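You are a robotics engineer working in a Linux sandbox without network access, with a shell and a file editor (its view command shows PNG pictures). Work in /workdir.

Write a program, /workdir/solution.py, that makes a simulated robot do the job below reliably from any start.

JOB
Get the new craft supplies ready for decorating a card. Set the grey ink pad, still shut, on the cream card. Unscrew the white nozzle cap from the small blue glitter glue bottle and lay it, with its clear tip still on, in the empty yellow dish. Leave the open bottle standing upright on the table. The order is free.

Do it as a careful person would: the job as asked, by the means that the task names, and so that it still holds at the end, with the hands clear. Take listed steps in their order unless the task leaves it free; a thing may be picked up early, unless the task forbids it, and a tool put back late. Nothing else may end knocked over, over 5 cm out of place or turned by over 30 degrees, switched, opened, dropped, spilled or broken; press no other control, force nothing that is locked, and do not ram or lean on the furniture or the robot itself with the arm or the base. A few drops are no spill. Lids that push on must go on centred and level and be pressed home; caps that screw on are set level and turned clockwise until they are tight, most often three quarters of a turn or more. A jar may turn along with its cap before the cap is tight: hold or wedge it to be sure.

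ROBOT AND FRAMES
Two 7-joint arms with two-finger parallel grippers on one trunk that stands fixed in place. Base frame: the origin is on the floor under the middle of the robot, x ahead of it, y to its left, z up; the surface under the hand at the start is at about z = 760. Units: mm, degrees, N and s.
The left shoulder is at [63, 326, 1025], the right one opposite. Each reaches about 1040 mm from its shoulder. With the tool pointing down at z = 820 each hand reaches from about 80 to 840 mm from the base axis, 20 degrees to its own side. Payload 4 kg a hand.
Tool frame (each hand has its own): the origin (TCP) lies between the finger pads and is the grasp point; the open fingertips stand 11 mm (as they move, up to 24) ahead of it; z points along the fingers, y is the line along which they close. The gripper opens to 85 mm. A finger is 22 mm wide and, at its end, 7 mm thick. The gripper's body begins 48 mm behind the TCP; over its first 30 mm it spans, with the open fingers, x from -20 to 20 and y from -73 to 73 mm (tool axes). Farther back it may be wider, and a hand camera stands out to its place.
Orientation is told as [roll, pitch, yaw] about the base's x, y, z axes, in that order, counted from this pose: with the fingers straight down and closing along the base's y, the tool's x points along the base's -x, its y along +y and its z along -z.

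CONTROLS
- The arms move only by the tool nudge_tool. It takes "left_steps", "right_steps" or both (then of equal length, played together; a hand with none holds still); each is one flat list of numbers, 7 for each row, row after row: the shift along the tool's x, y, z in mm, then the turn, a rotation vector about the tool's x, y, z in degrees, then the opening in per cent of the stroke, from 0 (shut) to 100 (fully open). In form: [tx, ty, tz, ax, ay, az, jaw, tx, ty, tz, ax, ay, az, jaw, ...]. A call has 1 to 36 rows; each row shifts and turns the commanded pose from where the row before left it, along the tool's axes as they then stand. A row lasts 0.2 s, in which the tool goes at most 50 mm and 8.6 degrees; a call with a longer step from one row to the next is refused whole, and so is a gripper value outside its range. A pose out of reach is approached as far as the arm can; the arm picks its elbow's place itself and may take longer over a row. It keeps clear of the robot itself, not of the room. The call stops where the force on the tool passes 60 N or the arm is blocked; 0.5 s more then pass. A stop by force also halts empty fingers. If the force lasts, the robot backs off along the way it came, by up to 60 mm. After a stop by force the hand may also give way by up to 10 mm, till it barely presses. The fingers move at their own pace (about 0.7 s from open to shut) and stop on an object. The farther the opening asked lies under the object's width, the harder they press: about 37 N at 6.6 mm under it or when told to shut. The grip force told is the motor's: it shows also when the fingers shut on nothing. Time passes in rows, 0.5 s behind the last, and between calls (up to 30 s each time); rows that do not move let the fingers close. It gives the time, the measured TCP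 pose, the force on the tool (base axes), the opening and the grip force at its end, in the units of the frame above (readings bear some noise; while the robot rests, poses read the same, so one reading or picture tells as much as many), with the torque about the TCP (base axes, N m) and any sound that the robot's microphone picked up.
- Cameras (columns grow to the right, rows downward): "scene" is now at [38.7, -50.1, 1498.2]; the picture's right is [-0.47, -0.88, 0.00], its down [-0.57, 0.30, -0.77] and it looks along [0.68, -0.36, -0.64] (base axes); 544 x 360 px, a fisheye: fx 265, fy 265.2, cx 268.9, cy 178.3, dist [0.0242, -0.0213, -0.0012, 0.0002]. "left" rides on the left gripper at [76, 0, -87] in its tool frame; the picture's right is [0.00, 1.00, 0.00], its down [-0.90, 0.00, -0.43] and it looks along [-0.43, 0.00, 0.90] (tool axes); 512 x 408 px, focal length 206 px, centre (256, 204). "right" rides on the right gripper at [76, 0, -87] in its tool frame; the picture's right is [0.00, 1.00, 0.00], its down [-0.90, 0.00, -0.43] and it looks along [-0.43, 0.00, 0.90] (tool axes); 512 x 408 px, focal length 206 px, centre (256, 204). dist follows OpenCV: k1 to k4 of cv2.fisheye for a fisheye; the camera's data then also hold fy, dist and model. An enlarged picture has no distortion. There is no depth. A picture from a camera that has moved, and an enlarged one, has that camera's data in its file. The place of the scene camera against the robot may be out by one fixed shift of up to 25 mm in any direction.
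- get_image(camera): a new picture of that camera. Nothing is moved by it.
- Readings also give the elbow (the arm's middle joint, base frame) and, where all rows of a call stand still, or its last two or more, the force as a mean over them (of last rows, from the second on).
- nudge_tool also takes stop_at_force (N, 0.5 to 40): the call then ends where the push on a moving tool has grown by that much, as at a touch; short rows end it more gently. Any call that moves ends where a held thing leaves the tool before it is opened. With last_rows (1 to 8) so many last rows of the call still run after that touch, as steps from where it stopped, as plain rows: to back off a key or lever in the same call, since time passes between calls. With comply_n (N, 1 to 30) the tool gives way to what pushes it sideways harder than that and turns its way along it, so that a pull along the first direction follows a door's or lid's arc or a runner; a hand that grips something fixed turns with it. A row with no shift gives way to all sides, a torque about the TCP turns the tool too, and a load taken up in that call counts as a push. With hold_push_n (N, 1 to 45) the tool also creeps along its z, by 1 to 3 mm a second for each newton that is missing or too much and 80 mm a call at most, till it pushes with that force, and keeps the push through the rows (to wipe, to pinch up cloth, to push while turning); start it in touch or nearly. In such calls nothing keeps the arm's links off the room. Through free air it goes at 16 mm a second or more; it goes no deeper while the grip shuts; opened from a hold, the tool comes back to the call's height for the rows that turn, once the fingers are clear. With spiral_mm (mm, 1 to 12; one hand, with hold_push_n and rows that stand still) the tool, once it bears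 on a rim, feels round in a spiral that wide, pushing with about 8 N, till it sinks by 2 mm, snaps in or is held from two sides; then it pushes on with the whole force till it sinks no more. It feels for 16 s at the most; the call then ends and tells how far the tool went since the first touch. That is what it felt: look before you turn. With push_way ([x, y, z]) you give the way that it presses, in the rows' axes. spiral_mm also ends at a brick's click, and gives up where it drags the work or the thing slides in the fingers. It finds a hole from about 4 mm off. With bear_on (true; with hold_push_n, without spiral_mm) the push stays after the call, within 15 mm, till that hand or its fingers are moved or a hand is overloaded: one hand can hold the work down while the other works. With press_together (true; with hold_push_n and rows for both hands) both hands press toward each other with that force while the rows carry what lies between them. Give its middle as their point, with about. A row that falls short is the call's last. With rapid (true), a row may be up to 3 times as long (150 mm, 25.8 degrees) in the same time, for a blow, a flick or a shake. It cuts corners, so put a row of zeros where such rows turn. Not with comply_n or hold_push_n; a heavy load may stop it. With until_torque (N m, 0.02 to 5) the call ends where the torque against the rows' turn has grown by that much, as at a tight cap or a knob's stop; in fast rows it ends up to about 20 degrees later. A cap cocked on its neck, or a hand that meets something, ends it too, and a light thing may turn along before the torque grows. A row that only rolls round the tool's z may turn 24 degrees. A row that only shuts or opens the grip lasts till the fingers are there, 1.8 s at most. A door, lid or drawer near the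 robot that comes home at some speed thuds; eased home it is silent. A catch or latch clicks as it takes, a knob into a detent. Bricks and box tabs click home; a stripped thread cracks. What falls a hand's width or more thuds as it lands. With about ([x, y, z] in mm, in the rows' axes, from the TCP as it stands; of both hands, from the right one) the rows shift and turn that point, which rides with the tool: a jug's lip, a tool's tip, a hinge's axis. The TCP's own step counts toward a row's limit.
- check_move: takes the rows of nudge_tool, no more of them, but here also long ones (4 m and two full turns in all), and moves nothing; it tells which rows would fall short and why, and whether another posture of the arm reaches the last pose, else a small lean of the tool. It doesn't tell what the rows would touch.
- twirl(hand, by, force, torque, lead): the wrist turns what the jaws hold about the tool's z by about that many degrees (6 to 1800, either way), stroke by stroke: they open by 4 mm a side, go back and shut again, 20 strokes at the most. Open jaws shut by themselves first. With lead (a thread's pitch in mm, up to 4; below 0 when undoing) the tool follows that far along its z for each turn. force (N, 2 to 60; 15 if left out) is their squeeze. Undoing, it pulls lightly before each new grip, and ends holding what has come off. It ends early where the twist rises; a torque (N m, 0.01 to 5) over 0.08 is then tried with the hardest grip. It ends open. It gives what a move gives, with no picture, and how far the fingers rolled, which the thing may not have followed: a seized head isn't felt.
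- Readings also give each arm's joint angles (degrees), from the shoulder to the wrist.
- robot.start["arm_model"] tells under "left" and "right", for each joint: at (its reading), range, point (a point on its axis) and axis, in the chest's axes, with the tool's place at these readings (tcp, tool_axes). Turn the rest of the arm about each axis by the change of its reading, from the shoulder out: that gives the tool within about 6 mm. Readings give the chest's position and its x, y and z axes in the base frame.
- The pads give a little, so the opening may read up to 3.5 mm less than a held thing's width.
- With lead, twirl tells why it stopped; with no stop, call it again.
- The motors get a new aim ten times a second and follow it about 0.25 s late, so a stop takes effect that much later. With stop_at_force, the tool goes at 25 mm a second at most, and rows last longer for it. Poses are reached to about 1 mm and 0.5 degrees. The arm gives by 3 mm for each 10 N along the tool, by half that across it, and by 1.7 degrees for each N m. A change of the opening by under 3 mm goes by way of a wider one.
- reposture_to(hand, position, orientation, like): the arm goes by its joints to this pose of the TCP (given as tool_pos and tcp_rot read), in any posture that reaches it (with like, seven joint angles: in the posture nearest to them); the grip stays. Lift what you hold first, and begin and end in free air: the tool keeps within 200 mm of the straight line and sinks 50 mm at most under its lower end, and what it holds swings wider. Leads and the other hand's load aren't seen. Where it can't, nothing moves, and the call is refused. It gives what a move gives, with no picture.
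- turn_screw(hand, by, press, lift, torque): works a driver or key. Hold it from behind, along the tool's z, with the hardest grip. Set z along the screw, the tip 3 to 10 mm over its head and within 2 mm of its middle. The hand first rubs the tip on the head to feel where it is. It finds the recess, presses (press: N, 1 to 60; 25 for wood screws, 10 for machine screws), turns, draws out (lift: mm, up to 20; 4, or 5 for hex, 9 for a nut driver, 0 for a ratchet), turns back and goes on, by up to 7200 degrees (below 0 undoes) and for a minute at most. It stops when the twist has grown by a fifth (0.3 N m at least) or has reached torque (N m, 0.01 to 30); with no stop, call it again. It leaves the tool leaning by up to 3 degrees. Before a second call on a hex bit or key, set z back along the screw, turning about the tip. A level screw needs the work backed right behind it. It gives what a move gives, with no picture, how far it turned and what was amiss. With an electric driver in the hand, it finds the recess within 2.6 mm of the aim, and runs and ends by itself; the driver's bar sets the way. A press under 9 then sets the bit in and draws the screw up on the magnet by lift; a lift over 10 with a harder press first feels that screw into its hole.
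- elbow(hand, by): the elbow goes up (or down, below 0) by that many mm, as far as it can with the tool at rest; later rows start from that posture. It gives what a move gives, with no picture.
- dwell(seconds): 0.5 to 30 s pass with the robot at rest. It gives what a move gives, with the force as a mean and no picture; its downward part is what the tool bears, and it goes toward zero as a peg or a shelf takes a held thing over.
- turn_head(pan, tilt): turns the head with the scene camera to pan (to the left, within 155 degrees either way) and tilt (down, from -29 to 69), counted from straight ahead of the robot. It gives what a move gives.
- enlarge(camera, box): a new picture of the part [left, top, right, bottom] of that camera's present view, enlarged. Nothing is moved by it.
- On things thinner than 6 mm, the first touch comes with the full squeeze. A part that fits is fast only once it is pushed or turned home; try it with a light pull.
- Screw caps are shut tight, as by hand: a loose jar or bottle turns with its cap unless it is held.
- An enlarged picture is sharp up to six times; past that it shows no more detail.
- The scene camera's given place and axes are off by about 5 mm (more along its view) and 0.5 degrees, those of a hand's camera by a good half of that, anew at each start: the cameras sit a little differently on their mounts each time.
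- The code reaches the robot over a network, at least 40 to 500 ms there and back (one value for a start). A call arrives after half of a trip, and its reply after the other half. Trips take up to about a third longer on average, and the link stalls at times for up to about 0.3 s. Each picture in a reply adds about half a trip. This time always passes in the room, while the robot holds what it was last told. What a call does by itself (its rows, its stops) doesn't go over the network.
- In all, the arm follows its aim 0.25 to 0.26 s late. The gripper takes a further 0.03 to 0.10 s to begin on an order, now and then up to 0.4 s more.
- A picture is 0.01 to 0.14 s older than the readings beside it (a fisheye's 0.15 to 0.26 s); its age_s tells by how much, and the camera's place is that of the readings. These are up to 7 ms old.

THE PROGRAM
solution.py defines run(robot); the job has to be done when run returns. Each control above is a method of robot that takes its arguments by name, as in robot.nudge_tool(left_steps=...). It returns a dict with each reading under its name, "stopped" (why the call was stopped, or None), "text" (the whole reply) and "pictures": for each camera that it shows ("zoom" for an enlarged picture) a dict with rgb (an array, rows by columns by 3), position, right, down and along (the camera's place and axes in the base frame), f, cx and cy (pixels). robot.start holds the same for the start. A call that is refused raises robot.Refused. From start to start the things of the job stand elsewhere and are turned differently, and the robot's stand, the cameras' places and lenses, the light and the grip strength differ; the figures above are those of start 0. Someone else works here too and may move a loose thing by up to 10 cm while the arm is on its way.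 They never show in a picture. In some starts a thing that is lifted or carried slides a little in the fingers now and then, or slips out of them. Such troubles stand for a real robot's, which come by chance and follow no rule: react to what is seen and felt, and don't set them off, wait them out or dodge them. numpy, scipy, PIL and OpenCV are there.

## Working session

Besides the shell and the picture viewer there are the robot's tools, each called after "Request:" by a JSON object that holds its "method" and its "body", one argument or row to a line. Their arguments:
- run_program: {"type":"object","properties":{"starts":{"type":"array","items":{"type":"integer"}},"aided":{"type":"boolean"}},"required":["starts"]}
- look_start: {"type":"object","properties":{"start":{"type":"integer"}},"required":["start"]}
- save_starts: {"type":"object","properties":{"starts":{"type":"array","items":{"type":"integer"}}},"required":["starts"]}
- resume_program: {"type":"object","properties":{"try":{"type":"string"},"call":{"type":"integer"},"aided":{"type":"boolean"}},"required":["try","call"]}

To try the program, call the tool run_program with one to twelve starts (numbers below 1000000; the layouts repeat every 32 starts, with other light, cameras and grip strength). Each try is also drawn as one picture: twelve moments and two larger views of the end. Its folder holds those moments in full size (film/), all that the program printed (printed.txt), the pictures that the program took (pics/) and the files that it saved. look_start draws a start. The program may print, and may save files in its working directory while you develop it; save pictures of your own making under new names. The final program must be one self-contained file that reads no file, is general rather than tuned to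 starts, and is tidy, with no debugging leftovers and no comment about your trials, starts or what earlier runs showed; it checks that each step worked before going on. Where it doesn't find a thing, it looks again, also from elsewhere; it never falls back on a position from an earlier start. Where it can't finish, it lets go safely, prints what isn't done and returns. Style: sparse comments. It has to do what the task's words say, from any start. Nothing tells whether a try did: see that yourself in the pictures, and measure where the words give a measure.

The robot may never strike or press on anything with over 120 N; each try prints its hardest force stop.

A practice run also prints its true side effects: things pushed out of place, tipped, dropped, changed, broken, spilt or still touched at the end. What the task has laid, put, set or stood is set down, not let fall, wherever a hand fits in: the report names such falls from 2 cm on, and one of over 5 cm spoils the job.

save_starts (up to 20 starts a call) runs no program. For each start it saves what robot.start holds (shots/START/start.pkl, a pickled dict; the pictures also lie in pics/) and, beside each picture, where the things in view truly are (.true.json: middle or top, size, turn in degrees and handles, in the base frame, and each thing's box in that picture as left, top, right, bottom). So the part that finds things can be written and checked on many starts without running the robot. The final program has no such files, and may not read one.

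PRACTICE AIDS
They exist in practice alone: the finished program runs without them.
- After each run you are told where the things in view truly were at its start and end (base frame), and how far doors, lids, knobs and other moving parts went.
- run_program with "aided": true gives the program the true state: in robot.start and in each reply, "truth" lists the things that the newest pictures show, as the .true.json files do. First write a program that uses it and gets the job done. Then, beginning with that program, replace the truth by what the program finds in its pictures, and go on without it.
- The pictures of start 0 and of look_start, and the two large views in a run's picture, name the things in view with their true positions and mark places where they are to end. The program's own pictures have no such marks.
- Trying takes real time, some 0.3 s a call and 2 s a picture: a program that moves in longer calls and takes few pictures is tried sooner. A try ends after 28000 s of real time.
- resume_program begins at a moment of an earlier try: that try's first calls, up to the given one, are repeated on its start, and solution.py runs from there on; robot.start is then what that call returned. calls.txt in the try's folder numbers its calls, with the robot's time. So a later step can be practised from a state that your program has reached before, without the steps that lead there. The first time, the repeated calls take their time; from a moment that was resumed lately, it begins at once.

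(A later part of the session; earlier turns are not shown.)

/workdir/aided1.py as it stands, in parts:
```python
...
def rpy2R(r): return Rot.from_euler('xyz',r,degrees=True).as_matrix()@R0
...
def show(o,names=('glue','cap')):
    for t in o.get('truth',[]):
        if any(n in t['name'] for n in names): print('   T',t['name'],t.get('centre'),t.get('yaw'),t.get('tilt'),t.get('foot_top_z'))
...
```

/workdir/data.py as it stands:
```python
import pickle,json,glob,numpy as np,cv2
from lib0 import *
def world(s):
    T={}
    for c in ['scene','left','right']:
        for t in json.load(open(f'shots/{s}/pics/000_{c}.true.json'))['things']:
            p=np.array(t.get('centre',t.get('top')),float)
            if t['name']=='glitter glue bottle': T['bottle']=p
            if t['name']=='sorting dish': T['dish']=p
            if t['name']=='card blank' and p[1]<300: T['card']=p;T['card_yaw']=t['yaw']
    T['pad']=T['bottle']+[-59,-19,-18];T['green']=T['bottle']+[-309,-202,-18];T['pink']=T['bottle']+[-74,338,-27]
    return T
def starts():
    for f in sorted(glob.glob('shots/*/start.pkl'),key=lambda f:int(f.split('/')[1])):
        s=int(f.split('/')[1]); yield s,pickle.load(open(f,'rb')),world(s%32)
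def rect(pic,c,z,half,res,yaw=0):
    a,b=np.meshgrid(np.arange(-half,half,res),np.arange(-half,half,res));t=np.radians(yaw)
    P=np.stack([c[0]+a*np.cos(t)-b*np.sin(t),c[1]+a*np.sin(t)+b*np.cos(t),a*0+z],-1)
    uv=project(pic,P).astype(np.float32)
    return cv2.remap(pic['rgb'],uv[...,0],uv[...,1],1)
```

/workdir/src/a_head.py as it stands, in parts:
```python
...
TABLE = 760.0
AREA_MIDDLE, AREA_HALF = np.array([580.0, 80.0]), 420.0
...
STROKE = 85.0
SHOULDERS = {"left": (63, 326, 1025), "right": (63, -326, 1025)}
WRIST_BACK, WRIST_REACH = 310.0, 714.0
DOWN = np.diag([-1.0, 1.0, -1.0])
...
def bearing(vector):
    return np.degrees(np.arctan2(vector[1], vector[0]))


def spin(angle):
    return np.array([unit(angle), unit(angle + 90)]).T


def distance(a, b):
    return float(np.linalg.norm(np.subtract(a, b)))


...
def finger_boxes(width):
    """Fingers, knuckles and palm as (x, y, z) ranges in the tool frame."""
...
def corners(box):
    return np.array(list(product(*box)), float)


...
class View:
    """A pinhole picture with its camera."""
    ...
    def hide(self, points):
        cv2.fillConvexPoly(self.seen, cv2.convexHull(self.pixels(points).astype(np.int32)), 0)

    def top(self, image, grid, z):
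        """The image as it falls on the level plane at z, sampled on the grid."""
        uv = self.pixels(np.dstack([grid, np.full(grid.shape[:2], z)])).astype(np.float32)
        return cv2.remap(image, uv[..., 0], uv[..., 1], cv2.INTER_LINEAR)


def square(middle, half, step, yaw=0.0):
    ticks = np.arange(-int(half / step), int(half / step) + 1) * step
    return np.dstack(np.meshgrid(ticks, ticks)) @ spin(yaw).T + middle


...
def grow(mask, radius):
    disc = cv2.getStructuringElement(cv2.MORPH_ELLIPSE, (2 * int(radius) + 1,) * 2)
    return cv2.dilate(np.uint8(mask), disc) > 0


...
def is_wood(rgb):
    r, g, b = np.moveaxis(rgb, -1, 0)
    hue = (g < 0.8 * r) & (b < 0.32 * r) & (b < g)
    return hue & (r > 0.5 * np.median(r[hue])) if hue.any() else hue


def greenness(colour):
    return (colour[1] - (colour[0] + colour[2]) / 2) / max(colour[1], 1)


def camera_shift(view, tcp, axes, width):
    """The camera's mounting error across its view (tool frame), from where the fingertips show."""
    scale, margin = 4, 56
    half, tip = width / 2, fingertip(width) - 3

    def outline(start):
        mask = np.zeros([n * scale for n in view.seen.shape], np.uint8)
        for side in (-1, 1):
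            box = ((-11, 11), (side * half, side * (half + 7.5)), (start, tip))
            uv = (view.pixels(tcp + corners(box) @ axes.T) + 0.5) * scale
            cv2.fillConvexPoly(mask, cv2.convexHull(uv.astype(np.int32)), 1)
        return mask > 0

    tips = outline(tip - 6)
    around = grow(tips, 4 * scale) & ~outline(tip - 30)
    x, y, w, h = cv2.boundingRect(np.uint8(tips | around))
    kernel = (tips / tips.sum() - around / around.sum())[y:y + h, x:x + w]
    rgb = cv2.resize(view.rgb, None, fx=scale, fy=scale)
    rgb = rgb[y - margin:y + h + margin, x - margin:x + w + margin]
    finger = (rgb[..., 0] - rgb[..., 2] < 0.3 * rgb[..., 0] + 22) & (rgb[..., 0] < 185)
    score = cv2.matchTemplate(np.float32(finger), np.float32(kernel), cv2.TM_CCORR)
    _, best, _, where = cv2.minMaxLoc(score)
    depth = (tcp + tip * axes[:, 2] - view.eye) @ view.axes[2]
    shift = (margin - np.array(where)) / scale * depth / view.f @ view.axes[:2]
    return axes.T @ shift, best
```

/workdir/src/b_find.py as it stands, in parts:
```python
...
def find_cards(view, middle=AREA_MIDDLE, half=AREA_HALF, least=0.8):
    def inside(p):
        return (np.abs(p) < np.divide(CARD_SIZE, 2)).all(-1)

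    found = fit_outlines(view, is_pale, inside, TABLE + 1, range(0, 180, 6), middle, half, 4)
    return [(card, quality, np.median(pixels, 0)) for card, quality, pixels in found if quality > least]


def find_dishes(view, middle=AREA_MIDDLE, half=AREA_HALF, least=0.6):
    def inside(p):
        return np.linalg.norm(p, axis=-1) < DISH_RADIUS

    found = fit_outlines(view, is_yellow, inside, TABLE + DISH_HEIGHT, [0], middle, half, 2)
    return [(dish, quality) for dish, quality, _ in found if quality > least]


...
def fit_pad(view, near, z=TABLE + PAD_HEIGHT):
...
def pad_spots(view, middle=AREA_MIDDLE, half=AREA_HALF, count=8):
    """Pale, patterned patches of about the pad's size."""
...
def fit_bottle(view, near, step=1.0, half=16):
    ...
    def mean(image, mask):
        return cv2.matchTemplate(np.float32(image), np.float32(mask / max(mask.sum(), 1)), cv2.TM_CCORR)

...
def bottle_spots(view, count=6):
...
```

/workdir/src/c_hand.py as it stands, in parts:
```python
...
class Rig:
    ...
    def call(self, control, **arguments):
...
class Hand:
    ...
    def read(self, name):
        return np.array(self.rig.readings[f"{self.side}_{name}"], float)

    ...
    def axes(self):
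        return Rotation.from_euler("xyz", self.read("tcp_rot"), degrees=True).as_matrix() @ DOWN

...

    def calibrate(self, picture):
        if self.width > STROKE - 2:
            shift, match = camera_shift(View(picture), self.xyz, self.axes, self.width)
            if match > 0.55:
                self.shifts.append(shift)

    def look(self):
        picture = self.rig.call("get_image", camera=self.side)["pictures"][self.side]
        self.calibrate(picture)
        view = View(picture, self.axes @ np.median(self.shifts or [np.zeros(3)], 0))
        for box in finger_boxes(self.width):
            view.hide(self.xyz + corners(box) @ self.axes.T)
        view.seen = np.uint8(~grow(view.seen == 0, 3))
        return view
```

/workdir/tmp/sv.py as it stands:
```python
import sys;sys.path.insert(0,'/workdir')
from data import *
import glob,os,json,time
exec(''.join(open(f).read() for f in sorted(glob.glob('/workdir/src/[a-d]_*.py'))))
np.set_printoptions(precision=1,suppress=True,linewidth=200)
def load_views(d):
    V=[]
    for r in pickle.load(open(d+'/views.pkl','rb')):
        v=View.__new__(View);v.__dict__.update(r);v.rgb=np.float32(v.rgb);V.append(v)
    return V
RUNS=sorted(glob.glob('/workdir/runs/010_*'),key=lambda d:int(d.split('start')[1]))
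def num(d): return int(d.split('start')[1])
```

```bash
cd /workdir && python - <<'E'
s=open('/workdir/src/a_head.py').read()
i=s.index('def camera_shift')
s=s[:i]+'''def is_finger(rgb):
    return (rgb[..., 0] - rgb[..., 2] < 0.3 * rgb[..., 0] + 22) & (rgb[..., 0] < 185)


def camera_shift(mounted, fingers):
    """How far a hand's camera sits off its given place, from where the open fingertips show.

    The view and the result are in the tool frame.
    """
    scale, margin = 4, 64
    fingers = cv2.resize(np.float32(fingers), None, fx=scale, fy=scale)

    def outline(side, length):
        mask = np.zeros(fingers.shape, np.uint8)
        box = ((-11, 11), (side * 42.5, side * 50), (TIP_SEEN - length, TIP_SEEN))
        pixels = (mounted.pixels(corners(box)) + 0.5) * scale
        return cv2.fillConvexPoly(mask, cv2.convexHull(pixels.astype(np.int32)), 1) > 0

    tips, rays = np.array([[11, -44, TIP_SEEN], [11, 44, TIP_SEEN]]), []
    for side, tip in zip((-1, 1), tips):
        inside = outline(side, 8)
        around = grow(inside, 4 * scale) & ~outline(side, 30)
        x, y, w, h = cv2.boundingRect(np.uint8(inside | around))
        kernel = (1.0 * inside - around)[y:y + h, x:x + w] / inside.sum()
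        window = fingers[y - margin:y + h + margin, x - margin:x + w + margin]
        _, match, _, where = cv2.minMaxLoc(cv2.matchTemplate(window, np.float32(kernel), cv2.TM_CCORR))
        if match < 0.75:
            return np.zeros(3)
        pixel = mounted.pixels(tip) + (np.array(where) - margin) / scale
        rays.append(np.append((pixel - mounted.centre) / mounted.f, 1))
    depth = distance(*tips) / distance(*rays)
    return tips.mean(0) - depth * np.mean(rays, 0) @ mounted.axes - mounted.eye
'''
s=s.replace("WRIST_BACK,",'''TIP_SEEN = 8.0
CAMERA_MOUNT = {"position": (76.3, 0, -86.7), "right": (0, 1, 0), "down": (-0.9027, 0, -0.4303),
                "along": (-0.4303, 0, 0.9027)}
WRIST_BACK,''',1)
open('/workdir/src/a_head.py','w').write(s)
E
cat > tmp/t2.py <<'E'
exec(open('/workdir/tmp/sv.py').read())
S=[]
for s,d,W in starts():
    for c in('left','right'):
        v=View({**d['pictures'][c],**CAMERA_MOUNT});S.append(camera_shift(v,is_finger(v.rgb)))
S=np.array(S);ok=np.abs(S).sum(1)>0;print(ok.sum(),S[ok].mean(0),S[ok].std(0),(S[ok]@v.axes.T).mean(0))
for d in RUNS:
    F=True;o=[]
    for f in sorted(glob.glob(d+'/pics/*_left.png')):
        v=View({**json.load(open(f[:-3]+'json')),**CAMERA_MOUNT,'rgb':cv2.imread(f)[...,::-1]});F=F&is_finger(v.rgb);o.append(camera_shift(v,F))
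    print(num(d),*o)
E
python tmp/t2.py
```

```text
64 [ 0.7  0.1 -0.2] [1.9 1.7 3. ] [ 0.1 -0.6 -0.5]
0 [ 5.3 -0.4 -6.3] [ 5.3 -0.4 -6.3] [ 5.3 -0.4 -6.3] [ 4.5 -0.6 -4.9] [ 4.4 -0.6 -4.6] [ 4.5 -0.6 -4.5]
4 [ 4.5 -2.1 -5.1] [ 4.5 -2.2 -5.4] [ 4.5 -2.2 -5.4] [ 3.3 -1.3 -3.3] [ 3.3 -1.3 -3.3] [ 3.3 -1.3 -3.3]
5 [ 1.2 -0.1 -3.9] [ 1.  -0.1 -3.8] [ 1.  -0.1 -3.8] [ 0.5  0.1 -2.2] [ 0.3  0.1 -1.9] [ 0.5  0.1 -1.8]
6 [-0.2  1.2  1.8] [-0.2  1.2  1.8] [-0.2  1.2  1.8] [-0.4  0.9  2.5] [-0.4  0.9  2.9] [-0.3  1.   2.7]
7 [-0.7 -0.5 -0.1] [-0.7 -0.5 -0.1] [-0.6 -0.4  0.1] [-0.5 -0.4  0.1] [-0.7 -0.4  0.4] [-0.7 -0.4  0.5]
9 [-1.2 -0.9  1.4] [-1.2 -0.9  1.4] [-1.2 -0.9  1.4] [-1.2 -1.1  1.5] [-1.5 -0.9  2.5] [-1.4 -0.9  2.6]
12 [-0.8 -1.2  2.7] [-0.8 -1.2  2.7] [-0.8 -1.2  2.7] [-0.8 -1.2  2.7] [-1.  -1.   3.1] [-1.  -1.   3.2]
15 [ 1.8  2.  -3.6] [ 1.8  2.  -3.6] [ 1.8  2.  -3.6] [ 1.8  2.  -3.6] [ 1.5  2.2 -3.1] [ 1.5  2.2 -3.1]
22 [ 1.7  1.7 -6. ] [ 1.7  1.7 -6. ] [ 1.7  1.7 -6. ] [ 1.2  1.9 -5.2] [ 1.   2.2 -4.2] [ 1.   2.2 -4.2]
28 [ 2.8 -0.6  1.9] [ 2.8 -0.6  1.9] [ 2.8 -0.6  1.9] [ 3.8 -0.8  1.8] [ 3.7 -0.6  2. ] [ 3.6 -0.5  2.1]
30 [ 0.1  1.1 -4.4] [ 0.2  1.1 -4.4] [ 0.3  1.1 -4.4] [ 0.3  1.2 -4.1] [ 0.5  1.3 -4.3] [ 0.5  1.3 -4.2]
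31 [ 1.9  0.4 -1.5] [ 2.1  0.5 -1.6] [0. 0. 0.] [0. 0. 0.] [0. 0. 0.] [0. 0. 0.]
```

```bash
cd /workdir && cat > tmp/t3.py <<'E'
exec(open('/workdir/tmp/sv.py').read())
def sh(pic):
    v=View({**pic,**CAMERA_MOUNT});return camera_shift(v,is_finger(v.rgb))
for d in RUNS:
    print(num(d),*[sh({**json.load(open(f[:-3]+'json')),'rgb':cv2.imread(f)[...,::-1]}) for f in sorted(glob.glob(d+'/pics/*_left.png'))])
E={}
for s in (1,2,3,8,11,13):
    L=pickle.load(open(f'runs/007_start{s}/log.pkl','rb'));W=world(s);st=pickle.load(open(f'shots/{s}/start.pkl','rb'))
    SH={c:np.median([x for x in [sh(st['pictures'][c])]+[sh(r['pic']) for r in L if r['cam']==c and r['read'][c+'_width']>83] if x.any()],0) for c in('left','right')}
    for r in L:
        c=r['cam'];R=rpy2R(r['read'][c+'_tcp_rot']);T={t['name']:np.array(t.get('centre',[0,0,0])[:2]) for t in r['truth']}
        if r['tag'] in('pad hover','pad at','bottle hover','bottle far','cap hover','bottle at'):
            o=[];al=np.array(CAMERA_MOUNT['along'])
            for k in (0*al,SH[c]-al*(al@SH[c]),SH[c]):
                v=View(r['pic'],R@k)
                if 'pad' in r['tag']: e=fit_pad(v,W['pad'][:2])[0].xy-W['pad'][:2]
                else:
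                    B=T.get('nozzle cap',T['glitter glue bottle']);t,u=fit_bottle(v,B+[3,-3]);t,u=fit_bottle(v,t.xy,.5,4);e=t.xy-B
                o.append(e@spin(bearing(R[:2,1])+90))
            E.setdefault(r['tag'],[]).append(o)
for k,e in E.items(): print(k,len(e),'mean',*np.mean(e,0),'std',*np.std(e,0))
E
python tmp/t3.py
```

```text
0 [ 5.3 -0.4 -6.3] [0. 0. 0.] [0. 0. 0.] [ 2.2 -0.7 -5. ] [ 4.3 -0.7 -4.8] [ 4.7 -0.7 -4.8]
4 [ 4.5 -2.1 -5.1] [0. 0. 0.] [0. 0. 0.] [ 1.7 -1.4 -3.4] [ 3.2 -1.5 -4. ] [ 3.  -1.4 -4.3]
5 [ 1.2 -0.1 -3.9] [0. 0. 0.] [0. 0. 0.] [-0.9  0.  -2.3] [ 0.7  0.5 -2.7] [ 0.2  0.1 -2.3]
6 [-0.2  1.2  1.8] [0. 0. 0.] [0. 0. 0.] [-0.6  0.9  2.8] [-0.5  0.9  2.8] [-0.3  0.9  2.4]
7 [-0.7 -0.5 -0.1] [0. 0. 0.] [0. 0. 0.] [-0.3  1.9 -5.6] [-0.7 -0.3  0.2] [-0.4 -0.4 -0.6]
9 [-1.2 -0.9  1.4] [0. 0. 0.] [0. 0. 0.] [-2.1 -1.2  1. ] [-1.7 -0.9  2.4] [-1.7 -1.   2.4]
12 [-0.8 -1.2  2.7] [0. 0. 0.] [0. 0. 0.] [-0.8 -1.2  1.6] [-1.2 -0.9  2.7] [-1.  -1.1  2.2]
15 [ 1.8  2.  -3.6] [0. 0. 0.] [0. 0. 0.] [ 2.   2.1 -4.6] [ 1.   2.3 -3.4] [ 1.7  2.1 -3.7]
22 [ 1.7  1.7 -6. ] [0. 0. 0.] [0. 0. 0.] [ 0.9  1.9 -5.5] [ 1.2  2.4 -4.6] [ 0.   2.  -5.3]
28 [ 2.8 -0.6  1.9] [0. 0. 0.] [0. 0. 0.] [ 4.  -0.9  1.3] [ 3.  -0.4  2.2] [ 3.1 -0.5  2.1]
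30 [ 0.1  1.1 -4.4] [0. 0. 0.] [0. 0. 0.] [0. 0. 0.] [ 0.5  1.5 -5.3] [ 0.3  1.2 -4.5]
31 [ 1.9  0.4 -1.5] [0. 0. 0.] [0. 0. 0.] [0. 0. 0.] [0. 0. 0.] [0. 0. 0.]
pad hover 6 mean [-2.4  0.2] [-0.1 -0.2] [-0.1 -0.2] std [1.4 1.3] [0.7 0.5] [0.7 0.5]
pad at 6 mean [-3.2  0.2] [-0.3 -0.2] [-0.6 -0.2] std [3.1 1.2] [1.  0.5] [0.5 0.6]
bottle far 6 mean [-0.5 -0. ] [0.7 0.2] [0.7 0.2] std [2.8 1.7] [1.2 0.5] [0.8 0.4]
bottle hover 6 mean [-0.8  0.4] [0.9 0.5] [0.6 0.5] std [3.7 1.8] [0.4 0.3] [0.5 0.2]
bottle at 6 mean [-0.6  0.4] [0.4 0.6] [0.3 0.6] std [2.6 1.8] [0.4 0.3] [0.1 0.2]
cap hover 12 mean [-2.1  0.4] [ 0. -0.] [-0.1  0. ] std [2.3 1.4] [1.1 0.8] [1.1 0.8]
```

```bash
cd /workdir && sed -i 's/(rgb\[..., 0\] < 185)/(rgb[..., 0] < 210)/; s/if match < 0.75:/if match < 0.7:/; s/            return np.zeros(3)/            return None/' src/a_head.py && python - <<'E'
s=open('/workdir/src/c_hand.py').read()
i=s.index('    def calibrate')
s=s[:i]+'''    def calibrate(self, picture):
        if self.width > STROKE - 1:
            shift = camera_shift(View({**picture, **CAMERA_MOUNT}))
            if shift is not None:
                self.shifts.append(shift)

    def look(self):
        picture = self.rig.call("get_image", camera=self.side)["pictures"][self.side]
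        self.calibrate(picture)
        view = View(picture, self.axes @ np.median(self.shifts or [np.zeros(3)], 0))
        for box in finger_boxes(self.width):
            view.hide(self.xyz + corners(box) @ self.axes.T)
        return view
'''
open('/workdir/src/c_hand.py','w').write(s)
s=open('/workdir/src/a_head.py').read()
s=s.replace("def camera_shift(mounted, fingers):","def camera_shift(mounted):").replace("np.float32(fingers), None","np.float32(is_finger(mounted.rgb)), None")
open('/workdir/src/a_head.py','w').write(s)
E
cat > tmp/t4.py <<'E'
exec(open('/workdir/tmp/sv.py').read())
np.set_printoptions(precision=0)
for d in RUNS[-2:]:
    print(num(d),*[camera_shift(View({**json.load(open(f[:-3]+'json')),**CAMERA_MOUNT,'rgb':cv2.imread(f)[...,::-1]})) for f in sorted(glob.glob(d+'/pics/*_left.png'))])
def name(W,xy):
    k=min((k for k in W if k!='card_yaw'),key=lambda k:distance(W[k][:2],xy));e=distance(W[k][:2],xy)
    return (k,e) if e<25 else ('?%d,%d'%tuple(np.round((xy-W['bottle'][:2])/30)*30),0)
ST={}
t0=time.time()
for d in RUNS:
    W=world(num(d))
    for v in load_views(d):
        for c,q,col in find_cards(v,least=.5):
            k,e=name(W,c.xy);ST.setdefault('card:'+k,[]).append((c.score,q,e,greenness(col),col.max(),(col[0]-col[2])/col[1]))
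        for c,q in find_dishes(v,least=.3):
            k,e=name(W,c.xy);ST.setdefault('dish:'+k,[]).append((c.score,q,e))
        for sp in pad_spots(v):
            p,lid,lab=fit_pad(v,sp);k,e=name(W,p.xy)
            if p.score>.45: ST.setdefault('pad:'+k,[]).append((p.score,e,greenness(lid),greenness(lid/lab*200)))
        for sp in bottle_spots(v):
            a,b=fit_bottle(v,sp);k,e=name(W,a.xy)
            ST.setdefault('bottle:'+k,[]).append((a.score,b.score,e))
print(time.time()-t0)
for k in sorted(ST):
    a=np.array(ST[k]);print(k,len(a),' | '.join('%.2f %.2f %.2f'%tuple(np.percentile(c,[0,50,100])) for c in a.T))
E
python tmp/t4.py
```

```text
30 [ 0.  1. -4.] [ 0.  2. -5.] [ 1.  1. -6.] [-0.  2. -5.] [ 0.  2. -5.] [ 0.  1. -5.]
31 [ 2.  0. -1.] None [ 12.   1. -21.] [ 2.  1. -2.] [ 2.  1. -2.] [ 2.  1. -1.]
78.4490098953247
bottle:bottle 32 0.23 0.69 0.82 | -0.17 0.01 0.43 | 0.94 2.42 8.41
card:?-300,-150 1 0.48 0.48 0.48 | 0.74 0.74 0.74 | 0.00 0.00 0.00 | 0.02 0.02 0.02 | 245.96 245.96 245.96 | 0.05 0.05 0.05
card:?-390,450 1 0.38 0.38 0.38 | 0.81 0.81 0.81 | 0.00 0.00 0.00 | -0.00 -0.00 -0.00 | 254.10 254.10 254.10 | 0.14 0.14 0.14
card:?-420,270 1 0.58 0.58 0.58 | 0.81 0.81 0.81 | 0.00 0.00 0.00 | -0.07 -0.07 -0.07 | 203.78 203.78 203.78 | 0.14 0.14 0.14
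card:?-420,300 1 0.28 0.28 0.28 | 0.67 0.67 0.67 | 0.00 0.00 0.00 | -0.03 -0.03 -0.03 | 245.38 245.38 245.38 | 0.12 0.12 0.12
card:?-420,330 1 0.30 0.30 0.30 | 0.58 0.58 0.58 | 0.00 0.00 0.00 | -0.01 -0.01 -0.01 | 253.31 253.31 253.31 | 0.10 0.10 0.10
card:?-60,210 1 0.49 0.49 0.49 | 0.62 0.62 0.62 | 0.00 0.00 0.00 | 0.07 0.07 0.07 | 210.25 210.25 210.25 | 0.01 0.01 0.01
card:?-60,240 1 0.59 0.59 0.59 | 0.59 0.59 0.59 | 0.00 0.00 0.00 | 0.06 0.06 0.06 | 226.06 226.06 226.06 | 0.02 0.02 0.02
card:?-90,210 9 0.49 0.54 0.61 | 0.50 0.54 0.61 | 0.00 0.00 0.00 | 0.02 0.08 0.09 | 158.12 217.84 246.20 | -0.17 -0.06 0.14
card:?-90,240 3 0.57 0.58 0.60 | 0.57 0.58 0.60 | 0.00 0.00 0.00 | 0.07 0.08 0.08 | 161.19 189.44 211.03 | -0.17 -0.10 -0.08
card:?-90,270 2 0.60 0.61 0.61 | 0.62 0.62 0.63 | 0.00 0.00 0.00 | 0.06 0.07 0.07 | 198.13 224.77 251.41 | -0.07 -0.05 -0.03
card:?120,-30 1 0.61 0.61 0.61 | 0.61 0.61 0.61 | 0.00 0.00 0.00 | 0.03 0.03 0.03 | 224.81 224.81 224.81 | 0.11 0.11 0.11
card:?150,-60 4 0.35 0.49 0.55 | 0.50 0.53 0.55 | 0.00 0.00 0.00 | 0.00 0.01 0.04 | 204.03 235.79 254.95 | 0.03 0.07 0.10
card:?180,-60 1 0.36 0.36 0.36 | 0.67 0.67 0.67 | 0.00 0.00 0.00 | 0.02 0.02 0.02 | 225.80 225.80 225.80 | 0.02 0.02 0.02
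card:?90,-30 3 0.52 0.54 0.70 | 0.52 0.54 0.70 | 0.00 0.00 0.00 | 0.01 0.04 0.04 | 254.60 254.71 254.73 | 0.03 0.08 0.10
card:card 51 0.34 0.92 0.98 | 0.55 0.94 0.98 | 0.00 2.24 6.71 | -0.00 0.01 0.04 | 219.22 254.53 255.00 | 0.00 0.03 0.14
card:pink 29 0.21 0.92 0.95 | 0.52 0.93 0.95 | 1.00 2.24 24.84 | -0.11 -0.04 0.01 | 181.44 251.62 254.98 | 0.00 0.09 0.25
dish:?-480,300 1 0.23 0.23 0.23 | 0.46 0.46 0.46 | 0.00 0.00 0.00
dish:?-480,330 1 0.28 0.28 0.28 | 0.46 0.46 0.46 | 0.00 0.00 0.00
dish:?-480,390 2 0.22 0.26 0.30 | 0.44 0.45 0.47 | 0.00 0.00 0.00
dish:?-510,360 1 0.60 0.60 0.60 | 0.80 0.80 0.80 | 0.00 0.00 0.00
dish:?-510,390 1 0.33 0.33 0.33 | 0.51 0.51 0.51 | 0.00 0.00 0.00
dish:?-510,420 2 0.48 0.56 0.65 | 0.82 0.84 0.85 | 0.00 0.00 0.00
dish:?-510,450 1 0.60 0.60 0.60 | 0.81 0.81 0.81 | 0.00 0.00 0.00
dish:?-510,480 1 0.52 0.52 0.52 | 0.84 0.84 0.84 | 0.00 0.00 0.00
dish:dish 41 0.34 0.89 0.98 | 0.39 0.94 0.98 | 0.00 3.00 8.06
pad:?-360,390 1 0.45 0.45 0.45 | 0.00 0.00 0.00 | -0.02 -0.02 -0.02 | -0.02 -0.02 -0.02
pad:?-60,180 5 0.46 0.48 0.50 | 0.00 0.00 0.00 | 0.04 0.06 0.09 | -0.00 0.01 0.01
pad:?-90,180 4 0.46 0.47 0.47 | 0.00 0.00 0.00 | 0.06 0.06 0.10 | 0.00 0.01 0.01
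pad:?150,-60 1 0.45 0.45 0.45 | 0.00 0.00 0.00 | 0.00 0.00 0.00 | 0.00 0.00 0.00
pad:?150,-90 2 0.46 0.46 0.46 | 0.00 0.00 0.00 | 0.01 0.01 0.01 | 0.00 0.00 0.00
pad:green 30 0.58 0.84 0.88 | 0.00 2.50 5.85 | 0.12 0.15 0.18 | 0.10 0.14 0.18
pad:pad 37 0.64 0.82 0.88 | 0.44 2.10 7.05 | -0.02 -0.01 0.01 | -0.04 -0.01 0.01
```

```bash
cd /workdir && cat > src/d_scene.py <<'E'


# ---------------------------------------------------------------- the table as a whole

class Relief:
    """How high things may stand on the table: what is left after carving away each sight of its top."""
    STEP, LEVELS = 4.0, (0, 12, 24, 38, 55, 75, 100, 135)
    GRID = square(AREA_MIDDLE, AREA_HALF, STEP)

    def __init__(self, views, bare):
        self.height = np.zeros(self.GRID.shape[:2], np.float32)
        solid = np.ones(self.height.shape, bool)
        for low, high in zip(self.LEVELS, self.LEVELS[1:]):
            for view, mask in zip(views, bare):
                solid &= view.top(np.uint8(mask), self.GRID, TABLE + low) == 0
            solid = cv2.morphologyEx(np.uint8(solid), cv2.MORPH_OPEN, np.ones((2, 2), np.uint8)) > 0 if low == 0 else solid
            self.height[solid] = high

    def disc(self, xy, radius):
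        return np.linalg.norm(self.GRID - xy, axis=-1) < radius

    def box(self, thing, size, margin=0.0):
        return (np.abs((self.GRID - thing.xy) @ spin(thing.yaw)) < np.divide(size, 2) + margin).all(-1)

    def at(self, image, points):
        cells = np.clip(np.rint((points[..., :2] - self.GRID[0, 0]) / self.STEP), 0, len(image) - 1).astype(int)
        return image[cells[..., 1], cells[..., 0]]
E
cat > tmp/t5.py <<'E'
exec(open('/workdir/tmp/sv.py').read())
ims=[]
for d in RUNS:
    W=world(num(d));V=load_views(d);o={'card':[],'pink':[]}
    for v in V:
        for k in o:
            for c,q,col in find_cards(v,W[k][:2],120):
                if distance(c.xy,W[k][:2])<20: o[k].append('%.3f(%d)'%(greenness(col),np.sort(col)[1]))
    print(num(d),*o['card'],'|',*o['pink'])
    R=Relief(V,[is_wood(v.rgb)&(v.seen>0) for v in V])
    im=cv2.applyColorMap(np.uint8(R.height*1.8),cv2.COLORMAP_TURBO);im[R.height==0]=255
    ims.append(cv2.resize(im.transpose(1,0,2)[::-1,::-1],(384,384),interpolation=cv2.INTER_NEAREST))
cv2.imwrite('tmp/a.png',np.vstack([np.hstack(ims[i:i+4]) for i in (0,4)]))
E
python tmp/t5.py
```

```text
0 0.005(231) 0.006(234) -0.000(254) | -0.061(209) -0.033(240)
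4 0.009(254) 0.001(254) 0.025(254) 0.021(254) | -0.029(240) -0.041(235) -0.047(232)
5 0.011(253) 0.013(234) 0.009(254) 0.014(250) | -0.050(231) -0.043(231)
6 0.006(229) 0.006(223) 0.005(245) 0.004(228) | -0.115(197) -0.113(211) -0.108(199)
7 0.020(240) 0.019(248) | -0.079(215) -0.073(225) -0.080(223)
9 0.017(247) -0.000(254) 0.016(250) 0.017(231) 0.017(227) | -0.047(231) -0.043(225)
12 0.001(254) 0.021(225) 0.025(221) 0.022(216) 0.023(250) | -0.071(176) -0.078(202)
15 0.025(228) 0.025(234) 0.024(216) 0.025(221) 0.025(235) | -0.097(184) -0.097(193)
22 0.003(235) 0.022(254) 0.037(249) 0.032(254) 0.024(248) | -0.030(230) -0.031(230) -0.040(226)
28 0.010(254) 0.020(226) 0.011(254) 0.017(254) | -0.000(254) -0.022(244)
30 -0.000(254) -0.000(254) -0.000(254) -0.000(254) | -0.020(253) -0.045(240)
31 0.006(248) -0.000(254) 0.005(254) 0.004(244) 0.004(254) | -0.029(236) 0.006(253)
```

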